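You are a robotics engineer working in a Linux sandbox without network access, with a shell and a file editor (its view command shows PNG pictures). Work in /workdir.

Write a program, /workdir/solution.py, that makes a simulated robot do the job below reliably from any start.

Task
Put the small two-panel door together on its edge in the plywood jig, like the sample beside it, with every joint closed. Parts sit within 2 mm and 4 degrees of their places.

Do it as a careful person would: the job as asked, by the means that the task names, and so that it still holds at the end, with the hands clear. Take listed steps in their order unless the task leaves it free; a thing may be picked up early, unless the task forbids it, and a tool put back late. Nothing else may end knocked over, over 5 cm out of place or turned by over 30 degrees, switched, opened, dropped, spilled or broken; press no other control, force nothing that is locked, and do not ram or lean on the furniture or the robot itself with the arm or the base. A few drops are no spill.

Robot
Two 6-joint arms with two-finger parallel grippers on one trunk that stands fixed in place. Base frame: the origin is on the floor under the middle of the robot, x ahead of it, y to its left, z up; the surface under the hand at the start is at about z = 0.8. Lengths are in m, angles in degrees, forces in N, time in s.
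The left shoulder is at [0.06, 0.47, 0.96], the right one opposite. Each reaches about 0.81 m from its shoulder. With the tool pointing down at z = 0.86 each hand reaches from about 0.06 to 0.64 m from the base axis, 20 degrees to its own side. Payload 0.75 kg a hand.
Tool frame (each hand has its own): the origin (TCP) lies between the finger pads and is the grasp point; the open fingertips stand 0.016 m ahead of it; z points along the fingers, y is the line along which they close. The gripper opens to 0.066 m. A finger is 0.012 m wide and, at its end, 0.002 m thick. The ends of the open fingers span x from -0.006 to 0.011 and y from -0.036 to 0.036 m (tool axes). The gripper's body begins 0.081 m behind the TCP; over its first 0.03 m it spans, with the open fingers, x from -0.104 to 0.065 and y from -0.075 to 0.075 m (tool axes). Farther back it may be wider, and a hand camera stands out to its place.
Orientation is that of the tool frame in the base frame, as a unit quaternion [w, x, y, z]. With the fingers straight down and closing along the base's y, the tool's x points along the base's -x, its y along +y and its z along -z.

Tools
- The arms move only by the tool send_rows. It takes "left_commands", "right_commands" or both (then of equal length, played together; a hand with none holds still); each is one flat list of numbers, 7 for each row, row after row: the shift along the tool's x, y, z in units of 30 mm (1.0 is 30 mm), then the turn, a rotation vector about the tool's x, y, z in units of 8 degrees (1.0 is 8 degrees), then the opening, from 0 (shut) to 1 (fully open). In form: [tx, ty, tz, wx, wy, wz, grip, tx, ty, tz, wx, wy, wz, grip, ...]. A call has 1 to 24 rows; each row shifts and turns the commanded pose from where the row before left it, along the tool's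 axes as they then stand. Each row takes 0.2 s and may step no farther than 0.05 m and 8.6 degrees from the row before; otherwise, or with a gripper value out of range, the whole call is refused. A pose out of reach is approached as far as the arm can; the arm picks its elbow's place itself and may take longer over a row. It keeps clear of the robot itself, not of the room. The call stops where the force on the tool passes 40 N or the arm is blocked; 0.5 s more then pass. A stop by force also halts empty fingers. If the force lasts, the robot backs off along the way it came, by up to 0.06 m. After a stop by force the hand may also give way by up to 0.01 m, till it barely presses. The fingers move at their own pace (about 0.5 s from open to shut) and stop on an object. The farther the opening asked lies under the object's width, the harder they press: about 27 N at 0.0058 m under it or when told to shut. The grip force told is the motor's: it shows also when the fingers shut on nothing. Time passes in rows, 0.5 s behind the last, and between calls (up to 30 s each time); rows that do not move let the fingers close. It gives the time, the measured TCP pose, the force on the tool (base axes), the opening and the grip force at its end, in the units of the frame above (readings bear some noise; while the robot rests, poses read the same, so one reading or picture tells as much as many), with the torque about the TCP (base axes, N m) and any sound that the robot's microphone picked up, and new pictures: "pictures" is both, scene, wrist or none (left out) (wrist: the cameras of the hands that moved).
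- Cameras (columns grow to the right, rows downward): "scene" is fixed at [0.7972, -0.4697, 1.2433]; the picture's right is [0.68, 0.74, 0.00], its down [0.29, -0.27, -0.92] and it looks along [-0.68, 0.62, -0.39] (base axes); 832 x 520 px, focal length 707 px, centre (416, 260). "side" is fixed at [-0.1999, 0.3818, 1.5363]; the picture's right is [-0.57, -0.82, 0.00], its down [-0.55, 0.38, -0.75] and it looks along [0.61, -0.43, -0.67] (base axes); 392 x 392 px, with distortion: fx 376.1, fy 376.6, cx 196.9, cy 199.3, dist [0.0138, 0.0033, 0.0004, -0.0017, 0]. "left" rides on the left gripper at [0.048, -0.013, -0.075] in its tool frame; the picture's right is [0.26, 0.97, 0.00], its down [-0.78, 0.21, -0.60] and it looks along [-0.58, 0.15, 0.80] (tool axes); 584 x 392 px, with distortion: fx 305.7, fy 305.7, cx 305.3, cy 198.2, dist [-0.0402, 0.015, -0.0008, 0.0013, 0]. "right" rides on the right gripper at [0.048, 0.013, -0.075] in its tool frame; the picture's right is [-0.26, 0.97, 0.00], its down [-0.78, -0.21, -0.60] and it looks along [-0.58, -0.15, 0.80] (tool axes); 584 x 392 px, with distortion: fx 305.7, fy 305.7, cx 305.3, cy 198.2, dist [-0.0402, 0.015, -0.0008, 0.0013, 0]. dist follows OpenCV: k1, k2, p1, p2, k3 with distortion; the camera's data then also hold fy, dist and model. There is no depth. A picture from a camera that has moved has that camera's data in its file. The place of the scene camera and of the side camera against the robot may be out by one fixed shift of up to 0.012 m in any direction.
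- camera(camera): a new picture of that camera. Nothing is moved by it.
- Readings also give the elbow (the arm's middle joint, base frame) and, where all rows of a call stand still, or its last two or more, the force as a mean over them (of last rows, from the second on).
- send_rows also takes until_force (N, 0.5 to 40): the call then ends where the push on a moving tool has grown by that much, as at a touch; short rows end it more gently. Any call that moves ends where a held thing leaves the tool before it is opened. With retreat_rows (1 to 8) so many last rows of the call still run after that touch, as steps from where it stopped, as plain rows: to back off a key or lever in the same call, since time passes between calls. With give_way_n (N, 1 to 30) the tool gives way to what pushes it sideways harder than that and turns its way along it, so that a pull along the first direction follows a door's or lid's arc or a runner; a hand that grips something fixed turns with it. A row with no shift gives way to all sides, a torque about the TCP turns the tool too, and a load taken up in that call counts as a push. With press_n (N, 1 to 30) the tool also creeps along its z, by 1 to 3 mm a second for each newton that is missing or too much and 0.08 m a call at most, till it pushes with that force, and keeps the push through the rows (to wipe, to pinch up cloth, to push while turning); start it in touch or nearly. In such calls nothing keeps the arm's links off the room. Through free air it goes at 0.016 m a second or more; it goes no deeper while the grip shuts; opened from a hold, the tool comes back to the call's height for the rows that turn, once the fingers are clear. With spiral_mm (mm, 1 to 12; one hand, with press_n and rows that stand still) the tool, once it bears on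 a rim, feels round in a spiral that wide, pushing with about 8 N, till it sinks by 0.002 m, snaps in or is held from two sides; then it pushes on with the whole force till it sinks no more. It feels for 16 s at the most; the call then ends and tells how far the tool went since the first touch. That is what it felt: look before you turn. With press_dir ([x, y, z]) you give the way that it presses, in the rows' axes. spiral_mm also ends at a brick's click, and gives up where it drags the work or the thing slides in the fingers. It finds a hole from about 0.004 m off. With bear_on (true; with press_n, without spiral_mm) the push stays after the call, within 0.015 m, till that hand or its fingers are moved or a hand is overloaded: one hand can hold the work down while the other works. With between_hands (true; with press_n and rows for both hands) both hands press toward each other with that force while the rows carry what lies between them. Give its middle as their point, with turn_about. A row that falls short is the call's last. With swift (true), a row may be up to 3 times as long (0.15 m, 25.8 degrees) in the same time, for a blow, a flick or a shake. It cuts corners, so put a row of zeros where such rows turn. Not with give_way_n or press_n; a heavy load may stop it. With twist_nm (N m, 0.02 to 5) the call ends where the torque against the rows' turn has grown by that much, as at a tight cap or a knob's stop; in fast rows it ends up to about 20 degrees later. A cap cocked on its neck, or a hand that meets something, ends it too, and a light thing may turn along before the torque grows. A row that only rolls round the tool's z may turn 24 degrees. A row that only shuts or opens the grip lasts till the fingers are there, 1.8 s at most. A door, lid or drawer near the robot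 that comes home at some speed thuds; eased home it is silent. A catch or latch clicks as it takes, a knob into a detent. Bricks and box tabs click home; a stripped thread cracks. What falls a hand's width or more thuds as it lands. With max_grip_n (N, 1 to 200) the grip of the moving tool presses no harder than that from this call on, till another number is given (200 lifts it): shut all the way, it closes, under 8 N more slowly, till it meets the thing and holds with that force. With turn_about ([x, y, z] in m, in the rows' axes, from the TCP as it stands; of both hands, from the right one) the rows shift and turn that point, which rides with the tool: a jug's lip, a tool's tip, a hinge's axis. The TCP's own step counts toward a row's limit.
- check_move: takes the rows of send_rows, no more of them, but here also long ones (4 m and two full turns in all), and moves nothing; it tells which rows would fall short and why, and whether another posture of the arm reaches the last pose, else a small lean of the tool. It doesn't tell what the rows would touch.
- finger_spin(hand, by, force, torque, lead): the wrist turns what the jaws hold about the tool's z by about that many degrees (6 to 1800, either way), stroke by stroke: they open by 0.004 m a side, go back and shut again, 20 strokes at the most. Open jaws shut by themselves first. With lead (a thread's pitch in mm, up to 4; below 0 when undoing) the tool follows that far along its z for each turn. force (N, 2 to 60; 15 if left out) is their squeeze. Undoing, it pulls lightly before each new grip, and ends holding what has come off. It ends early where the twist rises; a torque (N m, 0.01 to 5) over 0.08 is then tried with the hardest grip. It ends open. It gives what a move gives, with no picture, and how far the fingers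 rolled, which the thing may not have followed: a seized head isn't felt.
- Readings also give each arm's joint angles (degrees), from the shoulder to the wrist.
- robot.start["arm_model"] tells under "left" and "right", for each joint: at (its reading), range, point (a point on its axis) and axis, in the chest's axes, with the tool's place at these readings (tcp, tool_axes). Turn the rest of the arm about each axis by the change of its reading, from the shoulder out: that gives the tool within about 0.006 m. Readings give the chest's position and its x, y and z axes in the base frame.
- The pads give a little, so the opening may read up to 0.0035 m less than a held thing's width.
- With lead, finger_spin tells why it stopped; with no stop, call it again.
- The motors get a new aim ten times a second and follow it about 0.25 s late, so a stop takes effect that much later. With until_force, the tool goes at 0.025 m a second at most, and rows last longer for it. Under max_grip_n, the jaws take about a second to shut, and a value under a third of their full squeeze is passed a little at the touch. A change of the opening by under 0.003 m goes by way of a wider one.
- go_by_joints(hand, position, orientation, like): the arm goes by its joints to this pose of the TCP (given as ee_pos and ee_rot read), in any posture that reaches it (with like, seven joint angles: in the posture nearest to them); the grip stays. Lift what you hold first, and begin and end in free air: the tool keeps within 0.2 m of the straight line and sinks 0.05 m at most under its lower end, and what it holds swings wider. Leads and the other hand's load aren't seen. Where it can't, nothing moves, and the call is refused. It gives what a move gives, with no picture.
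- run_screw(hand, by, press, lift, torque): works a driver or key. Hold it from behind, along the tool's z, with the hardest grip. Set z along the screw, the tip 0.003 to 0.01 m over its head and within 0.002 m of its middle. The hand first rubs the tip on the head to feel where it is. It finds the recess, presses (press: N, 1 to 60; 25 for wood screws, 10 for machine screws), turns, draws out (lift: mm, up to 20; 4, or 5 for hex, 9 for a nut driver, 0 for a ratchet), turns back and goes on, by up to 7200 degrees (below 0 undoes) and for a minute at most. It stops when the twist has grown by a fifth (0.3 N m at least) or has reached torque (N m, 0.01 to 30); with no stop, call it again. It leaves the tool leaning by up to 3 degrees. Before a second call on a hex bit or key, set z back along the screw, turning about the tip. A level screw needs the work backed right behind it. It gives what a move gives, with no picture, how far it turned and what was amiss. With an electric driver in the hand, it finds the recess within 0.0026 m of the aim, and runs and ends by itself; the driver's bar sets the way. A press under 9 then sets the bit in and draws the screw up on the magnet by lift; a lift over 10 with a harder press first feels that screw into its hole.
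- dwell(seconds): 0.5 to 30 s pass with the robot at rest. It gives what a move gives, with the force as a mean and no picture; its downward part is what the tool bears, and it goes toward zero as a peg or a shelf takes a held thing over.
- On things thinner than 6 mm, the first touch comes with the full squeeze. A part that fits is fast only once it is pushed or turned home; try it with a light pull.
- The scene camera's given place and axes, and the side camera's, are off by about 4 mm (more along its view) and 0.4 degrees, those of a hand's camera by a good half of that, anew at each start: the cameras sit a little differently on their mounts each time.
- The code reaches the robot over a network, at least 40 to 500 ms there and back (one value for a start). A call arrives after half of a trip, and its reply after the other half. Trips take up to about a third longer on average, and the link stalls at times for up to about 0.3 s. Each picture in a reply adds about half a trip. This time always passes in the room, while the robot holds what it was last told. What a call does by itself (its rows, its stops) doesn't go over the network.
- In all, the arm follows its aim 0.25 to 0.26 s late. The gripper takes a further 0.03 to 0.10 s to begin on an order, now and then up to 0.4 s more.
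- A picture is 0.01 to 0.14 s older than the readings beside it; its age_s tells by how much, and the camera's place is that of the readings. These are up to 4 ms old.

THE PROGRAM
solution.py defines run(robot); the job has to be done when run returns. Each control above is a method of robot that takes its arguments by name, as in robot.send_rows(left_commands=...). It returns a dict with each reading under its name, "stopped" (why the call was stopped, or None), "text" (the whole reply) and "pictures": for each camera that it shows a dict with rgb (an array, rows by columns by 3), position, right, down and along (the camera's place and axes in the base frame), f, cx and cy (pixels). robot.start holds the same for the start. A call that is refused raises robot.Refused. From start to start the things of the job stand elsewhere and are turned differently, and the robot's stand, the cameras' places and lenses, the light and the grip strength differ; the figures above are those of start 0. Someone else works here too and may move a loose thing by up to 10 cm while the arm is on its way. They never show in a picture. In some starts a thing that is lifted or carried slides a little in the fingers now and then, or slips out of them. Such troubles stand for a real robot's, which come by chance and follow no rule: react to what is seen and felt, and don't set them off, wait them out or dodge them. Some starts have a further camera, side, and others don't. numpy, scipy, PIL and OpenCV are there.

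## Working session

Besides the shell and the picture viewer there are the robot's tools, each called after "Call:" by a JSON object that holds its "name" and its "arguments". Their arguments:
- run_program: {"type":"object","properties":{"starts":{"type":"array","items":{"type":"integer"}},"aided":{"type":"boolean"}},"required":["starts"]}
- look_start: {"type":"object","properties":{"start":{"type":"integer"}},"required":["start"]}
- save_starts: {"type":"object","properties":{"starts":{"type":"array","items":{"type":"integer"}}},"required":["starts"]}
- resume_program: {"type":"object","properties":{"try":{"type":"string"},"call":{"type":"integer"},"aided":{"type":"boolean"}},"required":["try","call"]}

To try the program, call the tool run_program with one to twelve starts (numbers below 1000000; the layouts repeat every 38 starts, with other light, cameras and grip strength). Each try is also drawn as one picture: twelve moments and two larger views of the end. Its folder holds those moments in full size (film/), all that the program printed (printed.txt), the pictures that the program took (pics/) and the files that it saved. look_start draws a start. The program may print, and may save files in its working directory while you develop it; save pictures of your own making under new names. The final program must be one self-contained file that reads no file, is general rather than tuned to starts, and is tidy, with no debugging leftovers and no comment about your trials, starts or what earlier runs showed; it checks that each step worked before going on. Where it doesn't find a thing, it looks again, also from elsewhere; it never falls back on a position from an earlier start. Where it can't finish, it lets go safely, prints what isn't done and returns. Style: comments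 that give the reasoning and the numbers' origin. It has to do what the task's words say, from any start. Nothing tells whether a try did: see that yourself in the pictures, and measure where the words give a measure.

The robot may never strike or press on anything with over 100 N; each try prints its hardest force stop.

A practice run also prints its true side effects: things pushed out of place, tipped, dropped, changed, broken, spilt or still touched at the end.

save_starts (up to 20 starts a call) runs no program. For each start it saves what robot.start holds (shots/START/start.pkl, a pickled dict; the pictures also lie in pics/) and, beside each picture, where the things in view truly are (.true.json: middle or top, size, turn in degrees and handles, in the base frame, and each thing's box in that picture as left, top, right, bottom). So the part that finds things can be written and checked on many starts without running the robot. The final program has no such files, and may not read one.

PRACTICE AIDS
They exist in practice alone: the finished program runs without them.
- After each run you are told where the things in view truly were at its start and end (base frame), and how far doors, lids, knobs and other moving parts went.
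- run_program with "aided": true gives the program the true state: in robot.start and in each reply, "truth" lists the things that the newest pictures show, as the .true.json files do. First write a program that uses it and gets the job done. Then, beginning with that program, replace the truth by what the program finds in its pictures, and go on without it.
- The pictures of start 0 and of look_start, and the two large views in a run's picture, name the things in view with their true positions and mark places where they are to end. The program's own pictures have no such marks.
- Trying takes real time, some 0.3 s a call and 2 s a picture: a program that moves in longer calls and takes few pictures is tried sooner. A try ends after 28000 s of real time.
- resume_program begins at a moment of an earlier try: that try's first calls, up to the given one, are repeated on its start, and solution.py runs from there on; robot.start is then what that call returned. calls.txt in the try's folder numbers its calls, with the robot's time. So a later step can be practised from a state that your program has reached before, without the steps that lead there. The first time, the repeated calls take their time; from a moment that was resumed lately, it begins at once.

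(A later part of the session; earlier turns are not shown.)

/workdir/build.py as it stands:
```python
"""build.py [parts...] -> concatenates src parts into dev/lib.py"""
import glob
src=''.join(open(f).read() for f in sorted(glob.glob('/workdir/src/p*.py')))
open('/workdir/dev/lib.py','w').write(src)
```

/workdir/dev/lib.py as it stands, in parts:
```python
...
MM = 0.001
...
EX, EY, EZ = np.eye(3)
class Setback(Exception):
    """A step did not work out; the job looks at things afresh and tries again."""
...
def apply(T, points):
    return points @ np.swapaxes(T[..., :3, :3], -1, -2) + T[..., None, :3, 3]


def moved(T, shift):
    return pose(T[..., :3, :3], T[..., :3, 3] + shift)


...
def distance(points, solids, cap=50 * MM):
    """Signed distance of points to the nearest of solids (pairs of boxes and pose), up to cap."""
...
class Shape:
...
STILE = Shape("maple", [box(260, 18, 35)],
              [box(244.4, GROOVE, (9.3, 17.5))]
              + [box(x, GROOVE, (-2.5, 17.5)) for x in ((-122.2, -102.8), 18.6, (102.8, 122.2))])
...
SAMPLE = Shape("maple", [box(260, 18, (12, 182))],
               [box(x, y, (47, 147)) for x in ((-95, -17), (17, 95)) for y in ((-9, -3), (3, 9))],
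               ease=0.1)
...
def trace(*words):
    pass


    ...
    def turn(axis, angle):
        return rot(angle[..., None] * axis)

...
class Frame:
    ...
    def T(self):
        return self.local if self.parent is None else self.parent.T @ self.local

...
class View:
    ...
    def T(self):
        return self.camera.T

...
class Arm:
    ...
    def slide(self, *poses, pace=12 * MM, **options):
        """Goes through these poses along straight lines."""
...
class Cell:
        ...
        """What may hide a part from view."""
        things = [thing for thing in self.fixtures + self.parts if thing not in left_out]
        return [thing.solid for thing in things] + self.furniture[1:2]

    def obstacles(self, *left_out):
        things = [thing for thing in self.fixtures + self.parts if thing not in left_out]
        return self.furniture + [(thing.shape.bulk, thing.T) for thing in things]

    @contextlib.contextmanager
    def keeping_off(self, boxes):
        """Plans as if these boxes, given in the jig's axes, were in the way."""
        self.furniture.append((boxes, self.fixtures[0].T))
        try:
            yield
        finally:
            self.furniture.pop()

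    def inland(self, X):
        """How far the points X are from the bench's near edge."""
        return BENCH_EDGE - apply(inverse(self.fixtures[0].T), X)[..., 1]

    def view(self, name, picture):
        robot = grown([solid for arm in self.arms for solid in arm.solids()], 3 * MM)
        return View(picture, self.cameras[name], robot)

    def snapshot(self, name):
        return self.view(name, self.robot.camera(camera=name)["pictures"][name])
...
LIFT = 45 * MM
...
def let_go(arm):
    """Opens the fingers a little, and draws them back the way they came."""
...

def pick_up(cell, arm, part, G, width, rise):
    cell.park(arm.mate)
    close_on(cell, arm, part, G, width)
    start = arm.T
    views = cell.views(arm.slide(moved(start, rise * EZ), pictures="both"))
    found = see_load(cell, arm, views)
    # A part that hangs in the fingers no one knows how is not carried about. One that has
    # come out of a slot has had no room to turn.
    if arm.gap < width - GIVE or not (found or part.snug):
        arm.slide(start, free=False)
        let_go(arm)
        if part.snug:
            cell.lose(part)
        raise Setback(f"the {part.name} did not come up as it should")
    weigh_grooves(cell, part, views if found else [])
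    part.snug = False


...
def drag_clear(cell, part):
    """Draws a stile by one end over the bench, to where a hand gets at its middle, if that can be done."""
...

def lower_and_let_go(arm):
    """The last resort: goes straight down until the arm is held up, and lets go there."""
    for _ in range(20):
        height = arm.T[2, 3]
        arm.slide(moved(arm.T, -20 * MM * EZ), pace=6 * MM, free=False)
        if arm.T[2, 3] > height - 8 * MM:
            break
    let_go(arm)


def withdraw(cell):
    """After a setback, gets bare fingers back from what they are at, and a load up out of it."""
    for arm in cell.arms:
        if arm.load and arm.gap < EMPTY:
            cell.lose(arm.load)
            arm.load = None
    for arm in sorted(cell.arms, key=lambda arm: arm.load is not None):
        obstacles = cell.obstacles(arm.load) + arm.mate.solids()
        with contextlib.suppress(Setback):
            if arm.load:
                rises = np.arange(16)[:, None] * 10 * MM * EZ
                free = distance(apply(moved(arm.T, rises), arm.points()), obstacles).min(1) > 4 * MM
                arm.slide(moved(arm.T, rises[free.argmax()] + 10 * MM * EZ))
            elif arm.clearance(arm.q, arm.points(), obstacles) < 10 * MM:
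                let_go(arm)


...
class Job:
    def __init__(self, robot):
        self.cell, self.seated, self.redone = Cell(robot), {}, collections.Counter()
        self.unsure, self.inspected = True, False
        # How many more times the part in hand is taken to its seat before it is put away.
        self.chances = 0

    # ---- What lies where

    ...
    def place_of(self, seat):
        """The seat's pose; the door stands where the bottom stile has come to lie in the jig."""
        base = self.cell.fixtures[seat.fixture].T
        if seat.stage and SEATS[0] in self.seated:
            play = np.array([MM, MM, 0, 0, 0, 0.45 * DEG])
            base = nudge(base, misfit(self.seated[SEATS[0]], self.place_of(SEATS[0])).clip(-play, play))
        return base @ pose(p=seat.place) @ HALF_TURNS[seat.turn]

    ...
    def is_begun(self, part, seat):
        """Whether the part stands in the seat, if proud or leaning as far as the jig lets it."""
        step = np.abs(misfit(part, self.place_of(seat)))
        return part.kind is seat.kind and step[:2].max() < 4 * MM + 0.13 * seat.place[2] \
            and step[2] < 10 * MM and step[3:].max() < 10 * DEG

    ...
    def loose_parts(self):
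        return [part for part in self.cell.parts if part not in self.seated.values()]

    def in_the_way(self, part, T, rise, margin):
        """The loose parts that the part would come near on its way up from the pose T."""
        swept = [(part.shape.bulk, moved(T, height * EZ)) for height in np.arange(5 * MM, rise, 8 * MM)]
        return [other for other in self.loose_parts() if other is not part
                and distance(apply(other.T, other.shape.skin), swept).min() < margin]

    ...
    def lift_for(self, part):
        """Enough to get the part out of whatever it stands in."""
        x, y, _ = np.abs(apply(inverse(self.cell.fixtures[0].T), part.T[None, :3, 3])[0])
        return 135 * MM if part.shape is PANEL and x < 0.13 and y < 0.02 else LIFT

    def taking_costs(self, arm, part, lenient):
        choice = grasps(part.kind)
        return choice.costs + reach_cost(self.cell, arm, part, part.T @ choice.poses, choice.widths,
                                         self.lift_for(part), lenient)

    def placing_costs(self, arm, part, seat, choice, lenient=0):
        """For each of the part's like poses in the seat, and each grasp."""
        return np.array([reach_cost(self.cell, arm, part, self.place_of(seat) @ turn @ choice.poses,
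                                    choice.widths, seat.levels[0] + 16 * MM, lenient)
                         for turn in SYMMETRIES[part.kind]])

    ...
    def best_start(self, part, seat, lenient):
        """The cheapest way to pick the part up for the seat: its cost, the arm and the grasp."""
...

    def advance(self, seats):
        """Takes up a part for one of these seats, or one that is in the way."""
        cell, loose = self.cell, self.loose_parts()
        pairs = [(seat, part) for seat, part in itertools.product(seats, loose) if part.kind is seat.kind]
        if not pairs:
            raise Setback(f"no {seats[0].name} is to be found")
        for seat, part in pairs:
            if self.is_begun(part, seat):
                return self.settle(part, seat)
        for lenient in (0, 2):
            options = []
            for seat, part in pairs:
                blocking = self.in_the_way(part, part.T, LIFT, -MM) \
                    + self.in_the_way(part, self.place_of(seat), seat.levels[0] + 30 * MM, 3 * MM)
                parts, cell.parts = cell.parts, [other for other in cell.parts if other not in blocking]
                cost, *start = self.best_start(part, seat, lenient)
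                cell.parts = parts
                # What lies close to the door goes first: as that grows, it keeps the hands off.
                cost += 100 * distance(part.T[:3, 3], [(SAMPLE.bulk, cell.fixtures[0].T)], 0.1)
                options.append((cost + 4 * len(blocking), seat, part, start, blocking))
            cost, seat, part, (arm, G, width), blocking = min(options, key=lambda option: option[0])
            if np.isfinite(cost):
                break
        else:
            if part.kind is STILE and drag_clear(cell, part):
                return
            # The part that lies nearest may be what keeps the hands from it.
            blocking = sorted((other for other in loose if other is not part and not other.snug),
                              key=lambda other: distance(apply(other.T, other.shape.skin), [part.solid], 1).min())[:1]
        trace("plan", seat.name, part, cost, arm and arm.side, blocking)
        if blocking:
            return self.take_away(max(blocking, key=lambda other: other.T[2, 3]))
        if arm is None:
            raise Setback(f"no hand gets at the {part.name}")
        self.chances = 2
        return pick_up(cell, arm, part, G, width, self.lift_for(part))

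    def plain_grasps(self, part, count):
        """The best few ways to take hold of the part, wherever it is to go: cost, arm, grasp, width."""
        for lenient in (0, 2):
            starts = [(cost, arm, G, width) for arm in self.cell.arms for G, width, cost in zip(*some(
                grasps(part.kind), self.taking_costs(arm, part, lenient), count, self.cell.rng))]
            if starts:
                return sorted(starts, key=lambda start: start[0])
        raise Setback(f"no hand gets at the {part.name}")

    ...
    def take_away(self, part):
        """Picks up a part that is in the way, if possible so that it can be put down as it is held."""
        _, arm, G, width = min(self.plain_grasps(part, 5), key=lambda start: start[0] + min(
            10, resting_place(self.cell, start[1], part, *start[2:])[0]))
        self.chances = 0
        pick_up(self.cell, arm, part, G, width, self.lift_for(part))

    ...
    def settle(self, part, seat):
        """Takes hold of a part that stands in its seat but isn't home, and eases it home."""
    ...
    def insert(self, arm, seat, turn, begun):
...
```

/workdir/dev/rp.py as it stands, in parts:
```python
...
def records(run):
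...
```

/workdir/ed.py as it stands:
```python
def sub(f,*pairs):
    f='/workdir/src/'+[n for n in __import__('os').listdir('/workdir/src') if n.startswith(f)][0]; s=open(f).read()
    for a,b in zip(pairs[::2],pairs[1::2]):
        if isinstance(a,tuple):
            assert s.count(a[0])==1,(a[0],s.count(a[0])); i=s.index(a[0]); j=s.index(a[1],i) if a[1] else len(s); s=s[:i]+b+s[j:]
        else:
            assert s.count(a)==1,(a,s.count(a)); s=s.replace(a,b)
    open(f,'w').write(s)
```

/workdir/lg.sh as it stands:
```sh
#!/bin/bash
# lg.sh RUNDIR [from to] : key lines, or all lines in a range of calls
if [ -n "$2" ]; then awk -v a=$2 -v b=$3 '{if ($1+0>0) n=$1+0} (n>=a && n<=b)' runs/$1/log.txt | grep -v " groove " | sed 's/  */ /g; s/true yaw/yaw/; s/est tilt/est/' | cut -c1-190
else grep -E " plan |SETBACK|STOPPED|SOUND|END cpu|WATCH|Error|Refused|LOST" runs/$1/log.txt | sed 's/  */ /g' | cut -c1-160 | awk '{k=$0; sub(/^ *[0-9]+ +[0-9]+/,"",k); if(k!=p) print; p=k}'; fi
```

```bash
cd /workdir; for s in 66 50 57 61 64 65 67 68 69 70; do echo == $s; ./lg.sh 022_start$s | grep -vE "plan (cross|left|right) " | head -24; done
```

```text
== 66
 16 57 plan bottom stile stile#33 14.78 right [] 
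 60 186 track stile#33 0.00/0.00/0.00 LOST col 1.00 at [-0.47 -0.05 29.81] rv [ -0.13 0.27 179.98] ERR [ 0.53 -0.05 0.81] true yaw 90.0 tilt 0 est tilt 0.2
WATCHDOG
== 50
 15 60 plan bottom stile stile#34 5.79 right [] 
 63 188 track stile#34 0.00/0.00/0.00 LOST col 1.00 at [ 0.47 0.2 29.36] rv [ 0.09 0.31 179.97] ERR [-0.53 0.2 0.36] true yaw -90.0 tilt 0 est tilt 0.2
 99 295 track stile#34 0.00/0.00/0.00 LOST col 1.00 at [ 0.55 -0.26 29.71] rv [ -0.07 -0.24 -179.82] ERR [-0.45 -0.26 0.71] true yaw -90.0 tilt 0 est tilt 0.2
114 337 STOPPED stopped in row 6 (left hand): the force on the tool passed its limit at 47 N (the readings are from after the stop); the commanded pose is now t
114 337 SETBACK the left arm was stopped (stopped in row 6 (left hand): the force on the tool passed its limit at 47 N (the readings are from after the stop); t
119 355 SETBACK the panel has moved 
185 557 SETBACK the left arm cannot go straight there 
192 583 SETBACK the panel has moved 
248 759 plan top stile stile#33 10.22 right [] 
271 829 END cpu 57.21 
== 57
 15 62 plan bottom stile stile#33 6.72 left [] 
 97 292 STOPPED stopped in row 9 (right hand): the held thing left the tool; the commanded pose is now the measured one t: 291.5 | left_ee_pos: [0.2985, 0.5122,
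 97 292 SETBACK the right arm was stopped (stopped in row 9 (right hand): the held thing left the tool; the commanded pose is now the measured one) 
199 565 plan top stile stile#34 10.20 right [] 
202 577 track stile#34 0.06/0.20/0.21 LOST col 0.00 at [-83.45 158.29 16.68] rv [-179.01 6.81 1.75] ERR [-20.45 69.29 -0.32] true yaw -98.0 tilt 180 est tilt 17
202 577 SETBACK the stile is not where it was 
218 634 track stile#34 0.03/0.06/0.20 LOST col 0.00 at [-89.24 184.67 19.43] rv [177.23 11.01 11.2 ] ERR [-26.24 95.67 2.43] true yaw -98.0 tilt 180 est tilt 17
218 634 plan top stile stile#34 10.31 right [] 
226 659 track rail#37 0.00/0.00/0.00 LOST col 1.00 at [ 0.7 -0.22 97.2 ] rv [179.89 -0.68 0.37] ERR [ 0.7 -0.22 0.2 ] true yaw 90.0 tilt 0 est tilt 179.7
229 668 track rail#37 0.69/0.72/0.79 LOST col 0.95 at [ 0.66 -0.23 97.38] rv [179.94 -0.71 0.39] ERR [ 0.66 -0.23 0.38] true yaw 90.0 tilt 0 est tilt 179.7
233 675 track rail#37 0.63/0.66/0.75 LOST col 1.00 at [ 0.7 -0.4 97.31] rv [179.86 -0.71 0.29] ERR [0.7 0.6 0.31] true yaw 90.0 tilt 0 est tilt 179.8
245 714 END cpu 64.66 
== 61
 15 56 plan bottom stile stile#34 14.86 right [] 
179 491 plan drag stile#33 left [-48.04 -35.68 -0. ] 3.81 0 
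190 521 plan top stile stile#33 14.49 left [] 
196 538 STOPPED stopped in row 11 (left hand): the held thing left the tool; the commanded pose is now the measured one t: 538.0 | left_ee_pos: [0.3399, -0.1076
196 538 SETBACK the left arm was stopped (stopped in row 11 (left hand): the held thing left the tool; the commanded pose is now the measured one) 
211 593 track stile#34 0.60/0.68/0.67 LOST col 1.00 at [-0.43 -0.06 30.72] rv [ 0.49 -1. 179.92] ERR [-0.43 -0.06 1.72] true yaw -90.0 tilt 0 est tilt 0.7
211 593 plan top stile stile#33 15.21 left [] 
237 660 track rail#36 0.65/0.63/0.77 LOST col 0.90 at [ 0.19 -0.62 97.6 ] rv [ 0.07 0.03 179.6 ] ERR [0.19 0.38 0.6 ] true yaw 90.0 tilt 180 est tilt 0.0
247 692 END cpu 60.00 
== 64
 15 58 plan bottom stile stile#34 36.60 right [] 
 61 192 track stile#34 0.00/0.00/0.00 LOST col 1.00 at [ 0.05 -0.43 30.07] rv [ -0.04 1.22 179.93] ERR [ 0.05 -0.43 1.07] true yaw 90.0 tilt 0 est tilt 0.8
 78 238 track stile#34 0.00/0.00/0.00 LOST col 1.00 at [ 0.13 -0.4 29.88] rv [ -0.25 -0.47 -179.95] ERR [ 0.13 -0.4 0.88] true yaw 90.0 tilt 0 est tilt 0.3
 83 248 track stile#34 0.00/0.00/0.00 LOST col 1.00 at [ 0.12 -0.4 29.88] rv [ -0.23 -0.48 -179.95] ERR [ 0.12 -0.4 0.88] true yaw 90.0 tilt 0 est tilt 0.3
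 87 255 track stile#34 0.00/0.00/0.00 LOST col 1.00 at [ 0.12 -0.4 29.88] rv [ -0.23 -0.48 -179.96] ERR [ 0.12 -0.4 0.88] true yaw 90.0 tilt 0 est tilt 0.3
181 486 plan drag stile#33 left [-47.44 -48.12 -0. ] 2.65 0 
193 516 plan top stile stile#33 10.35 right [] 
219 591 END cpu 50.32 
== 65
 16 57 plan bottom stile stile#34 14.69 left [] 
161 447 plan top stile stile#33 15.02 right [] 
183 510 track rail#36 0.00/0.00/0.00 LOST col 1.00 at [111.98 -0.36 97.23] rv [ 0.19 179.96 -0.42] ERR [-0.02 0.64 0.23] true yaw -90.0 tilt 180 est tilt 179.7
201 565 END cpu 44.43 
== 67
 16 68 plan bottom stile stile#34 15.05 left [] 
156 522 track panel#38 0.00 LOST col 0.94 at [-155.79 114.88 151.91] rv [ 37.34 96.62 136.34] ERR [-0.79 0.88 1.91] true yaw 68.0 tilt 74 est tilt 74.2
174 572 plan drag stile#33 left [-66.81 -15.52 -0. ] 2.56 0 
184 605 plan top stile stile#33 14.68 left [] 
222 729 END cpu 49.73 
== 68
 16 59 plan bottom stile stile#34 14.75 left [] 
195 501 plan top stile stile#33 15.40 left [] 
233 616 END cpu 48.29 
== 69
 15 58 plan bottom stile stile#34 14.71 right [] 
 90 268 track stile#34 0.00/0.00/0.00 LOST col 1.00 at [ 0.17 0.08 29.6 ] rv [ 0.17 0.11 -0.14] ERR [0.17 0.08 0.6 ] true yaw -90.0 tilt 0 est tilt 0.2
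104 307 track rail#37 0.14/0.23/0.51 LOST col 0.79 at [-388.67 68.37 10.88] rv [ -11.19 -125.61 117.12] ERR [ -8.67 -41.63 1.88] true yaw 79.0 tilt 90 est tilt 
104 307 SETBACK the rail is not where it was 
120 367 track rail#37 0.08/0.18/0.28 LOST col 0.74 at [-387.38 76.07 10.97] rv [ -15.25 -119.82 125.36] ERR [ -7.38 -33.93 1.97] true yaw 79.0 tilt 90 est tilt 
129 397 track stile#34 0.00/0.00/0.00 LOST col 1.00 at [ 0.36 -0.03 29.71] rv [ 0.06 -0.01 -0.07] ERR [-0.64 -0.03 0.71] true yaw -90.0 tilt 0 est tilt 0.1
152 465 track rail#36 0.00/0.00/0.00 LOST col 1.00 at [112.97 -0.56 97.11] rv [ 0.06 179.92 -0.2 ] ERR [-0.03 0.44 0.11] true yaw -90.0 tilt 0 est tilt 179.8
198 574 plan top stile stile#33 14.41 left [] 
228 653 track rail#36 0.00/0.00/0.00 LOST col 1.00 at [112.91 -0.33 97.08] rv [ 0.15 179.96 0.29] ERR [-0.09 0.67 0.08] true yaw -90.0 tilt 0 est tilt 179.8
238 686 END cpu 51.89 
== 70
 15 60 plan bottom stile stile#34 14.76 left [] 
124 363 track rail#35 0.66/0.70/0.70 LOST col 1.00 at [-111.46 -0.61 97.09] rv [179.88 0.54 -0.29] ERR [0.54 0.39 0.09] true yaw 90.0 tilt 0 est tilt 179.8
173 490 plan drag stile#33 right [-60.21 23.52 0. ] 3.84 0 
185 523 plan top stile stile#33 14.49 left [] 
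221 624 END cpu 48.51 
```

View /workdir/runs/022_start66/film.png

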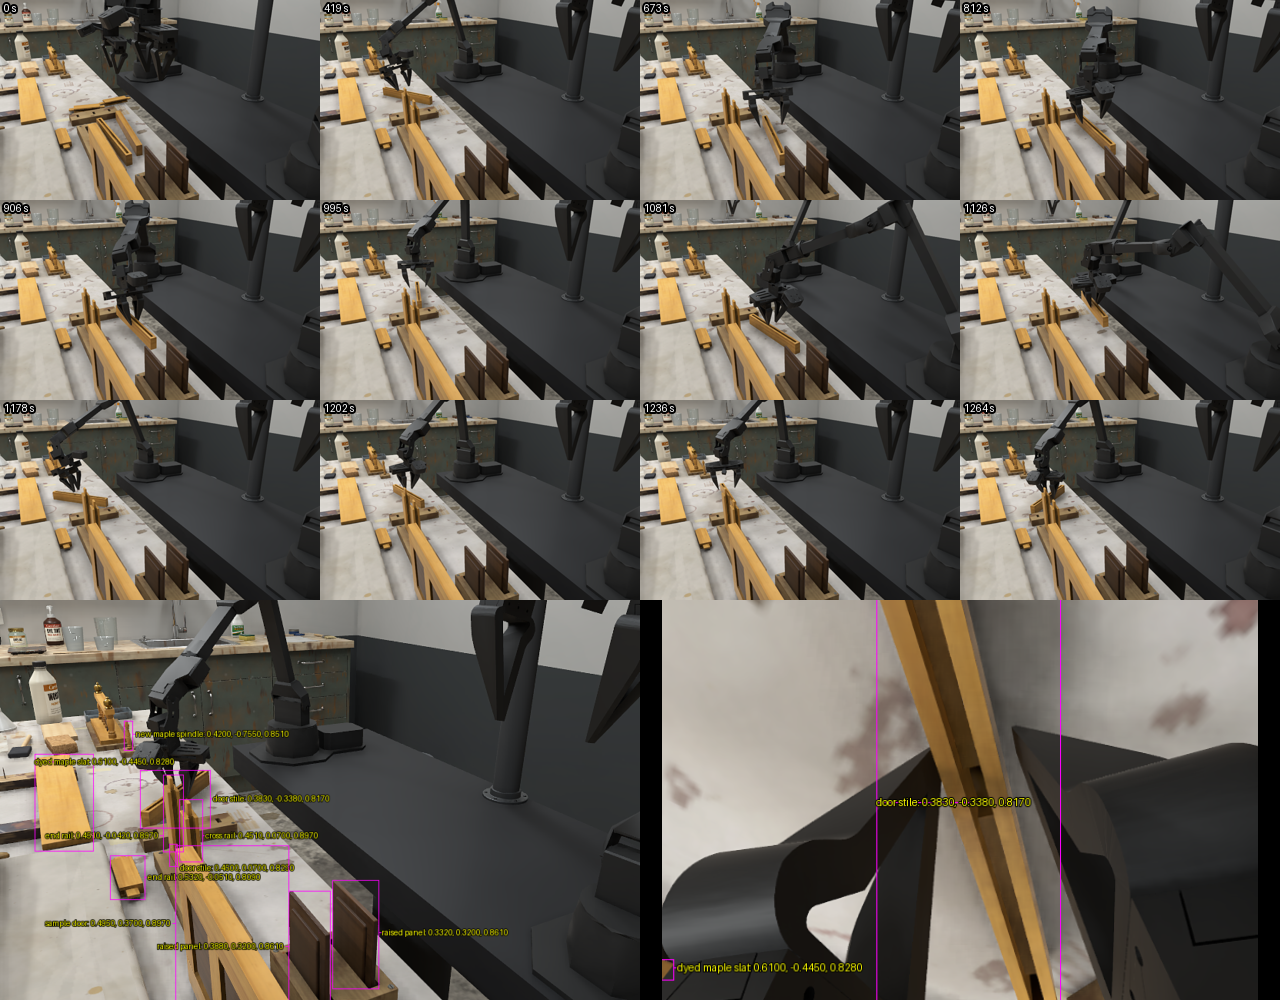

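```bash
cd /workdir; ./lg.sh 022_start66 | head -20; ./lg.sh 022_start66 1 16 | grep -A8 stock; echo; ./lg.sh 022_start50 108 122; ./lg.sh 022_start50 180 194
```

```text
 16 57 plan bottom stile stile#33 14.78 right [] 
 48 145 plan right rail rail#37 11.30 right [] 
 60 186 track stile#33 0.00/0.00/0.00 LOST col 1.00 at [-0.47 -0.05 29.81] rv [ -0.13 0.27 179.98] ERR [ 0.53 -0.05 0.81] true yaw 90.0 tilt 0 est tilt 0.2
 68 199 plan right rail rail#35 11.32 right [] 
 86 244 plan left rail rail#36 inf None [stile#34] 
WATCHDOG
 16 57 stock [panel#38 panel#39 stile#33 stile#34 rail#35 rail#36 rail#37] [] [] 
 panel#38 PANEL [0. 0.] at [250.37 62.12 61.39] rv [-0.01 -0.13 -0.07] ERR [0.37 0.12 0.39] yaw -90.0 tilt 0 est 0.1
 panel#39 PANEL [0. 0.] at [250.25 118.38 61.2 ] rv [ 0.15 -0.07 0.03] ERR [0.25 0.38 0.2 ] yaw -90.0 tilt 0 est 0.2
 stile#33 STILE [ 0. -8.] at [-62.62 112.65 17.47] rv [-179.53 7.44 -0. ] ERR [0.38 0.65 0.47] yaw -95.0 tilt 180 est 179.7
 stile#34 STILE [8. 0.] at [-30.81 51.54 17.62] rv [-0.05 -0.02 3.22] ERR [0.19 0.54 0.62] yaw 93.0 tilt 0 est 0.0
 rail#35 CROSS_RAIL? [6.12 0. ] at [-325.85 38.53 9.09] rv [89.76 -8.67 -9.43] ERR [-0.85 0.53 0.09] yaw 78.0 tilt 90 est 90.0
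 rail#36 END_RAIL? [ 0. -0.59] at [-120.84 -82.19 9.2 ] rv [-70.57 68.22 -69.13] ERR [ 0.16 -0.19 0.2 ] yaw 1.0 tilt 90 est 90.2
 rail#37 END_RAIL? [2.25 0. ] at [-352.57 163.36 9.02] rv [-89.8 -4.59 3.1 ] ERR [-0.57 0.36 0.02] yaw 95.0 tilt 90 est 89.9
 16 57 plan bottom stile stile#33 14.78 right [] 

109 325 track panel#39 0.80/0.77/0.79 col 1.00 at [250.71 118.03 61.61] rv [-0.2 -0.25 -0.37] ERR [0.71 0.03 0.61] yaw -90.0 tilt 0 est 0.3
111 330 grasp panel#39 left [-0.17 -0.08 0.31] [ 0. -0.38 -0.93] [[ 0. 0. 39.]] 13.00 
113 334 track panel#39 0.48/0.64/0.49 col 0.88 at [240.13 118.41 71.99] rv [ -0.37 -22.03 2.26] ERR [ 2.13 0.41 -3.01] yaw -90.0 tilt 22 est 22.0
114 337 STOPPED stopped in row 6 (left hand): the force on the tool passed its limit at 47 N (the readings are from after the stop); the commanded pose is now the measured one t: 336.6 | lef
114 337 SETBACK the left arm was stopped (stopped in row 6 (left hand): the force on the tool passed its limit at 47 N (the readings are from after the stop); the commanded pose is now the m
115 339 deliver left [left panel right panel] [inf inf inf inf inf inf inf inf] 
119 355 track panel#39 0.58/0.75/0.71 col 0.96 at [-136.06 79.18 192.28] rv [-122.47 19.18 -102.87] ERR [-1.06 -0.82 2.28] yaw -158.0 tilt 98 est 98.8
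119 355 SETBACK the panel has moved 
120 358 deliver left [left panel right panel] [inf inf inf inf inf inf inf inf] 
180 539 track panel#38 0.82/0.82/0.81 col 0.97 at [249.65 62.02 106.68] rv [ 0.21 0.42 -0.19] ERR [0.65 0.02 0.68] yaw -90.0 tilt 0 est 0.5
180 539 deliver left [left panel] [ inf inf inf 0.41] 
184 556 observer 5.86 150 [-196.3 -49.42 35.17] 
185 557 track rail#35 0.92 col 1.00 at [ 0.86 -0.11 97.18] rv [ 0.21 0.22 179.97] ERR [-0.14 -0.11 0.18] yaw 90.0 tilt 0 est 0.2
185 557 track rail#37 0.80/0.76/0.83 col 0.95 at [-111.99 -0.82 96.81] rv [-0.15 0.28 0.36] ERR [ 0.01 0.18 -0.19] yaw 90.0 tilt 0 est 0.3
185 557 track rail#36 0.90 col 1.00 at [112.93 0.16 97.07] rv [ -0.11 -0.21 -179.01] ERR [-0.07 0.16 0.07] yaw -89.0 tilt 0 est 0.2
185 557 track panel#38 0.67/0.82/0.82 col 1.00 at [ 51.21 0.2 233.16] rv [ -11.02 -0.73 -179.59] ERR [0.21 0.2 1.16] yaw 90.0 tilt 7 est 7.0
185 557 see panel#38 [ 0.57 -12.53 131.59 0.24 -11.86 142.59] 0.31 
185 557 SETBACK the left arm cannot go straight there 
186 561 deliver left [left panel] [inf inf inf inf] 
192 583 track panel#38 0.87 col 1.00 at [-125.46 131.89 197.23] rv [ -57.51 39.02 -128.47] ERR [ 0.54 -0.11 0.23] yaw 141.0 tilt 54 est 54.1
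192 583 SETBACK the panel has moved 
193 586 deliver left [racked panel racked panel] [0.32 inf inf 0.45 0.14 inf inf 0.1 ] 
```

```bash
cd /workdir; cat dev/dump.py; ./lg.sh 022_start50 120 215 | grep -v "track rail\|track stile" | cut -c1-170 | head -70; cd dev; python - <<'E'
from rp import *
R=records('022_start50')
for k in range(184,194):
    name,kw,o=R[k]
    print(k,name,{a:(len(b)//7 if isinstance(b,list) else b) for a,b in kw.items()},o['left_joint angles'],o['right_joint angles'],o['left_finger_gap'])
E
```

```text
"""Replays a run with the lib it used and dumps the inputs of panel tracks: python dump.py RUN..."""
import os,sys; os.environ['OPENBLAS_NUM_THREADS']='1'
RUN=sys.argv[1]; import importlib.util
spec=importlib.util.spec_from_file_location('lib',f'/workdir/runs/{RUN}/lib_used.py'); lib=importlib.util.module_from_spec(spec); sys.modules['lib']=lib; spec.loader.exec_module(lib)
import wrap; from wrap import *; from rp import *
S.update(replay=True,draw=False); os.makedirs('/tmp/dump',exist_ok=True); os.chdir('/tmp/dump'); open('log.txt','w')
out=[]
_t=Cell.track
def track(s,part,views,modes,*a,**k):
    if part.name=='panel':
        r=S['robot']; ts=[t for t in r.last.get('truth') or [] if t['name']=='raised panel']; J=s.fixtures[0].T@inverse(S['jig'])
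        ts.sort(key=lambda t:np.linalg.norm((J@tpose(t))[:3,3]-part.T[:3,3]))
        out.append(dict(run=RUN,n=r.n,held=part.parent is not None,T=part.T,truth=J@tpose(ts[0]) if ts else None,tilt=ts[0]['tilt'] if ts else None,
            others=[t.solid for t in s.fixtures+s.parts if t is not part],
            views=[dict(name=v.name,T=v.T,rgb=v.rgb,focal=v.focal,centre=v.centre,dist=v.dist,robot=v.robot_solids,own=part.parent is not None and v.camera.parent is part.parent) for v in views]))
    return _t(s,part,views,modes,*a,**k)
Cell.track=track
_i=View.__init__
def init(s,p,c,solids): _i(s,p,c,solids); s.robot_solids=solids
View.__init__=init
try: wrap.run(Replay(RUN))
except (End,RuntimeError): pass
pickle.dump(out,open(f'/tmp/dump/{RUN}.pkl','wb')); print(RUN,len(out))
120 358 deliver left [left panel right panel] [inf inf inf inf inf inf inf inf] 
124 374 track panel#39 0.82 col 1.00 at [-81.61 97.77 243.95] rv [-115.53 -5.36 -81.89] ERR [ 0.39 -0.23 0.95] yaw -125.0 tilt 102 est 100.9
126 379 grasp panel#39 right [-0.42 0.09 0.6 ] [-0.45 0.89 0.04] [[ 0. 0. -30.]] 13.00 
132 392 track panel#39 0.95 col 1.00 at [-82.08 97.87 243.87] rv [-116.04 -6. -81.54] ERR [-0.08 -0.13 -0.13] yaw -125.0 tilt 102 est 101.4
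132 392 deliver right [left panel right panel] [ inf inf inf inf inf 0.15 inf inf] 
135 405 observer 5.46 150 [-214.36 56.84 14.73] 
136 406 track panel#39 0.81/0.81/0.81 col 0.94 at [-58.74 -2.36 238.98] rv [179.63 0.36 -5.11] ERR [ 0.26 -0.36 -0.02] yaw -90.0 tilt 177 est 176.7
136 406 see panel#39 [ 2.53 -6.37 145.13 2.44 -6.52 140.02] 0.29 
141 416 peck panel#39 127.00 inf 1.25 [4.3 4.07] -8.19 
143 420 peck panel#39 108.00 0.70 0.32 [4.17 4.32] -6.47 
144 423 push panel#39 79.53 [ 0.79 -0.6 79.07 0.67 -0.6 78.81] 0 
145 425 push panel#39 56.94 [ 0.34 -0.82 55.2 0.08 -0.83 54.88] 0 
146 427 push panel#39 33.04 [ 0.51 -0.43 33.08 0.23 -0.43 32.75] 0 
147 430 push panel#39 10.92 [ 0.57 -0.47 10.98 0.7 -0.47 10.55] 0 
149 435 push panel#39 -3.27 [3.15 2.84 4.11 3.8 2.83 5.46] 1 
151 439 push panel#39 -3.33 [2.38 2.55 4.08 2.57 2.54 5.21] 2 
153 444 push panel#39 -3.57 [1.58 2.33 3.86 2.06 2.32 5.17] 3 
154 446 track panel#39 0.60/0.78/0.77 col 0.95 at [-53.88 -1.18 96.03] rv [177.92 -0.99 0.3 ] ERR [ 1.12 -0.18 0.03] yaw -90.0 tilt 179 est 177.9
154 446 see panel#39 [ 2.43 1.87 -0.59 3.68 1.87 -0.27] 0.37 
157 452 track panel#39 0.81/0.79/0.75 col 0.94 at [-54.45 -0.14 95.01] rv [-179.8 -0.76 -0.47] ERR [ 0.55 -0.14 -0.99] yaw -90.0 tilt 180 est 179.6
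157 452 placed right panel panel#39 True at [-54.45 -0.14 95.01] rv [-179.8 -0.76 -0.47] ERR [ 0.55 -0.14 -0.99] yaw -90.0 tilt 180 est 179.6
174 521 track panel#38 0.85/0.86/0.86 col 1.00 at [250.25 62. 61.37] rv [-0.46 0.22 -0.12] ERR [0.25 0. 0.37] yaw -90.0 tilt 0 est 0.5
174 521 track panel#39 0.69/0.70/0.68 col 1.00 at [-54.31 -0.72 94.69] rv [-179.69 -0.69 -0.36] ERR [ 0.69 -0.72 -1.31] yaw -90.0 tilt 180 est 179.6
174 521 stock [panel#38 panel#39 stile#33 stile#34 rail#35 rail#36 rail#37] [] [bottom stile cross rail right rail left rail right panel] 
 panel#38 PANEL [0. 0.] at [250.22 61.96 61.36] rv [-0.46 0.21 -0.14] ERR [ 0.22 -0.04 0.36] yaw -90.0 tilt 0 est 0.5
 panel#39 PANEL [0. 0.] at [-54.41 -0.78 94.65] rv [-179.69 -0.73 -0.37] ERR [ 0.59 -0.78 -1.35] yaw -90.0 tilt 180 est 179.6
 stile#33 STILE [ 0. -8.] at [ 38.36 121.22 17.27] rv [ 6.47 179.86 0.22] ERR [0.36 0.22 0.27] yaw -94.0 tilt 180 est 179.9
 stile#34 STILE [8. 0.] at [ 0.37 -0.13 29.87] rv [ -0.42 -0.56 -179.74] ERR [ 0.37 -0.13 0.87] yaw -90.0 tilt 0 est 0.4
 rail#35 CROSS_RAIL [8. 8.] at [ 0.82 -0.11 96.92] rv [ -0.06 -0.22 -179.92] ERR [-0.18 -0.11 -0.08] yaw 90.0 tilt 0 est 0.1
 rail#36 END_RAIL [ 1.92 -8. ] at [112.92 0.26 97.02] rv [ -0.07 -0.2 -178.96] ERR [-0.08 0.26 0.02] yaw -89.0 tilt 0 est 0.1
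 rail#37 END_RAIL [ 8. -8.] at [-112.08 -0.82 96.92] rv [-0.22 0.28 0.33] ERR [-0.08 0.18 -0.08] yaw 90.0 tilt 0 est 0.4
174 521 plan left panel panel#38 11.25 left [] 
175 528 track panel#38 0.86/0.87/0.90 col 0.99 at [250.43 62.11 61.36] rv [ 0.15 0.23 -0.37] ERR [0.43 0.11 0.36] yaw -90.0 tilt 0 est 0.3
178 535 grasp panel#38 left [ 1.34 -0.24 -1.61] [-0. 0.38 -0.93] [[ 0. 0. 39.]] 13.00 
180 539 track panel#38 0.82/0.82/0.81 col 0.97 at [249.65 62.02 106.68] rv [ 0.21 0.42 -0.19] ERR [0.65 0.02 0.68] yaw -90.0 tilt 0 est 0.5
180 539 deliver left [left panel] [ inf inf inf 0.41] 
184 556 observer 5.86 150 [-196.3 -49.42 35.17] 
185 557 track panel#38 0.67/0.82/0.82 col 1.00 at [ 51.21 0.2 233.16] rv [ -11.02 -0.73 -179.59] ERR [0.21 0.2 1.16] yaw 90.0 tilt 7 est 7.0
185 557 see panel#38 [ 0.57 -12.53 131.59 0.24 -11.86 142.59] 0.31 
185 557 SETBACK the left arm cannot go straight there 
186 561 deliver left [left panel] [inf inf inf inf] 
192 583 track panel#38 0.87 col 1.00 at [-125.46 131.89 197.23] rv [ -57.51 39.02 -128.47] ERR [ 0.54 -0.11 0.23] yaw 141.0 tilt 54 est 54.1
192 583 SETBACK the panel has moved 
193 586 deliver left [racked panel racked panel] [0.32 inf inf 0.45 0.14 inf inf 0.1 ] 
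199 611 observer 4.91 150 [-159.57 -105.87 60.21] 
200 612 track panel#38 0.70/0.69/0.67 col 1.00 at [250.32 117.84 109.18] rv [ 1.2 0.43 -179.91] ERR [ 0.32 -0.16 0.18] yaw 90.0 tilt 1 est 0.8
200 612 see panel#38 [-0.12 0.75 48.3 0.11 0.76 47.1 ] 0.24 
203 619 peck panel#38 31.80 0.90 0.63 [5.93 5.76] -8.63 
205 623 peck panel#38 19.50 0.70 0.70 [4.89 4.77] -8.41 
206 625 push panel#38 -5.00 [ 2.91 -1.53 -0.35 3.24 -1.53 0.02] 0 
209 630 track panel#38 0.68/0.70/0.70 col 0.99 at [249.63 118.19 61.6 ] rv [ -0.04 0.24 179.57] ERR [0.63 0.19 0.6 ] yaw 90.0 tilt 0 est 0.2
209 630 placed racked panel panel#38 False at [249.63 118.19 61.6 ] rv [ -0.04 0.24 179.57] ERR [0.63 0.19 0.6 ] yaw 90.0 tilt 0 est 0.2
184 send_rows {'right_commands': 16} [45.9, 32.4, 0.0, 39.7, 18.4, 91.1, -40.5] [85.8, 36.7, 0.0, 60.7, -72.2, 92.8, 12.9] 0.012
185 send_rows {'left_commands': 1, 'right_commands': 1, 'pictures': 'both'} [45.9, 32.4, 0.0, 39.6, 18.4, 91.1, -40.5] [85.8, 36.7, 0.0, 60.7, -72.2, 92.8, 12.9] 0.012
186 send_rows {'left_commands': 6} [45.9, 33.8, 0.0, 34.9, 18.4, 94.4, -39.5] [85.8, 36.6, 0.0, 60.6, -72.2, 92.8, 12.9] 0.012
187 send_rows {'right_commands': 16} [45.9, 33.8, 0.0, 34.9, 18.4, 94.4, -39.5] [64.5, 0.1, 0.0, 67.4, -66.0, 110.4, 3.4] 0.012
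188 send_rows {'right_commands': 15} [45.9, 33.8, 0.0, 35.0, 18.4, 94.4, -39.5] [-10.1, -25.0, 0.0, 95.2, -0.2, 99.8, -0.1] 0.012
189 send_rows {'left_commands': 14} [53.4, -0.1, 0.0, 90.0, 105.9, 27.7, -44.0] [-10.2, -25.0, 0.0, 95.2, -0.2, 99.8, -0.1] 0.0118
190 send_rows {'left_commands': 13} [60.7, 22.0, 0.0, 90.7, 95.2, 23.7, -55.8] [-10.2, -25.0, 0.0, 95.1, -0.2, 99.8, -0.1] 0.0118
191 send_rows {'right_commands': 14} [60.7, 22.0, 0.0, 90.7, 95.3, 23.7, -55.8] [-8.2, 2.9, 0.0, 119.4, 52.2, 108.0, 61.1] 0.0118
192 send_rows {'right_commands': 14, 'pictures': 'both'} [60.7, 22.0, 0.0, 90.7, 95.3, 23.7, -55.8] [9.3, 20.7, 0.0, 137.5, 86.9, 100.8, 65.2] 0.0118
193 send_rows {'left_commands': 6} [60.7, 21.5, 0.0, 89.6, 91.0, 23.8, -51.3] [9.3, 20.7, 0.0, 137.5, 86.9, 100.8, 65.2] 0.0118
```

```bash
cd /workdir; cat > /tmp/e3.py <<'E'
import sys; sys.path.insert(0,'/workdir')
from ed import sub
sub('p5','''    def inland(self, X):
''','''    @contextlib.contextmanager
    def without(self, gone):
        """Plans as if these parts were out of the way."""
        parts, self.parts = self.parts, [part for part in self.parts if part not in gone]
        try:
            yield
        finally:
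            self.parts = parts

    def inland(self, X):
''')
sub('p9',('def lower_and_let_go','def withdraw'),'',
'def pick_up(cell, arm, part, G, width, rise):','''def lower_and_let_go(arm):
    """Goes straight down until the arm is held up, and lets go there. A step presses with 5 N."""
    for _ in range(30):
        height = arm.T[2, 3]
        arm.slide(moved(arm.T, -12 * MM * EZ), pace=6 * MM, free=False)
        if arm.T[2, 3] > height - 6 * MM:
            break
    let_go(arm)


def pick_up(cell, arm, part, G, width, rise):''',
'''    start = arm.T
    views = cell.views(arm.slide(moved(start, rise * EZ), pictures="both"))
''','''    views = cell.views(arm.slide(moved(arm.T, rise * EZ), pictures="both"))
''','''        arm.slide(start, free=False)
        let_go(arm)
''','''        lower_and_let_go(arm)
''')
sub('pa','''    def placing_costs(self''','''    def in_reach(self, part):
        return any(np.isfinite(self.taking_costs(arm, part, 0)).any() for arm in self.cell.arms)

    def cornered(self):
        """The loose parts that a hand gets at now, but not once the door stands beside them."""
        with self.cell.keeping_off(SAMPLE.bulk), self.cell.without(self.cell.parts):
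            parts = [part for part in self.cell.parts_on_bench if not self.in_reach(part)]
        return [part for part in parts if self.in_reach(part)]

    def placing_costs(self''',
('    def advance(self, seats):','    def plain_grasps'),'''    def advance(self, seats):
        """Takes up a part for one of these seats, or one that is or will be in the way."""
        cell, loose = self.cell, self.loose_parts()
        pairs = [(seat, part) for seat, part in itertools.product(seats, loose) if part.kind is seat.kind]
        if not pairs:
            raise Setback(f"no {seats[0].name} is to be found")
        for seat, part in pairs:
            if self.is_begun(part, seat):
                return self.settle(part, seat)
        # The bottom stile stands too low to corner anything, so rails may wait for their turn.
        cornered = self.cornered([part for part in loose if not part.snug and (seats[0].stage or part.kind is STILE)])
        for lenient in (0, 2):
            options = []
            for seat, part in pairs:
                blocking = self.in_the_way(part, part.T, LIFT, -MM) \\
                    + self.in_the_way(part, self.place_of(seat), seat.levels[0] + 30 * MM, 3 * MM)
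                with cell.without(blocking):
                    cost, *start = self.best_start(part, seat, lenient)
                blocking = blocking or [other for other in cornered if other is not part]
                options.append((cost + 4 * len(blocking), seat, part, start, blocking))
            cost, seat, part, (arm, G, width), blocking = min(options, key=lambda option: option[0])
            trace("plan", seat.name, part, cost, arm and arm.side, blocking, cornered)
            if np.isfinite(cost):
                if blocking:
                    return self.take_away(max(blocking, key=lambda other: other.T[2, 3]))
                self.chances = 2
                return pick_up(cell, arm, part, G, width, self.lift_for(part))
        return self.open_up(part, seat)

    def open_up(self, part, seat):
        """No hand gets at the part: moves it, or what hinders the hands, even out of a like seat."""
        cell = self.cell
        if part.kind is STILE and drag_clear(cell, part):
            return None
        others = [other for other in self.loose_parts() if other is not part and not other.snug] \\
            + [other for taken, other in self.seated.items() if taken.stage == seat.stage]
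        others.sort(key=lambda other: distance(apply(other.T, other.shape.skin), [part.solid], 1).min())
        for hindrance in [[other] for other in others] + [others]:
            with cell.without(hindrance):
                helps = self.in_reach(part)
            if helps and hindrance:
                return self.take_away(hindrance[0])
        raise Setback(f"no hand gets at the {part.name}")

''',
'''        self.chances = 0
        pick_up(self.cell, arm, part, G, width, self.lift_for(part))
''','''        self.seated, self.chances = {seat: other for seat, other in self.seated.items() if other is not part}, 0
        pick_up(self.cell, arm, part, G, width, self.lift_for(part))
''')
sub('pa',('    def cornered(self):','    def placing_costs'),'''    def cornered(self, parts):
        """Those of the parts that a hand gets at now, but not once the door stands beside them."""
        with self.cell.keeping_off(SAMPLE.bulk), self.cell.without(self.cell.parts):
            parts = [part for part in parts if not self.in_reach(part)]
        return [part for part in parts if self.in_reach(part)]

''')
E
python /tmp/e3.py; python build.py; ls /tmp/found*.pkl; cd dev; grep -n "found" *.py | grep -v lib.py | head
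```

```text
/tmp/found0.pkl
/tmp/found1.pkl
/tmp/found11.pkl
/tmp/found2.pkl
/tmp/found21.pkl
/tmp/found22.pkl
/tmp/found3.pkl
/tmp/found37.pkl
/tmp/found4.pkl
/tmp/found5.pkl
/tmp/found7.pkl
/tmp/found9.pkl
mock.py:26:    c,V,off=pickle.load(open(f'/tmp/found{n}.pkl','rb')); r=Stub(n); c.robot=r; c.spare=itertools.cycle(c.spare); c.lost=[]
t10.py:21:    c.spare=[next(c.spare) for _ in range(16)]; pickle.dump((c,V,off),open(f'/tmp/found{n}.pkl','wb'))
```

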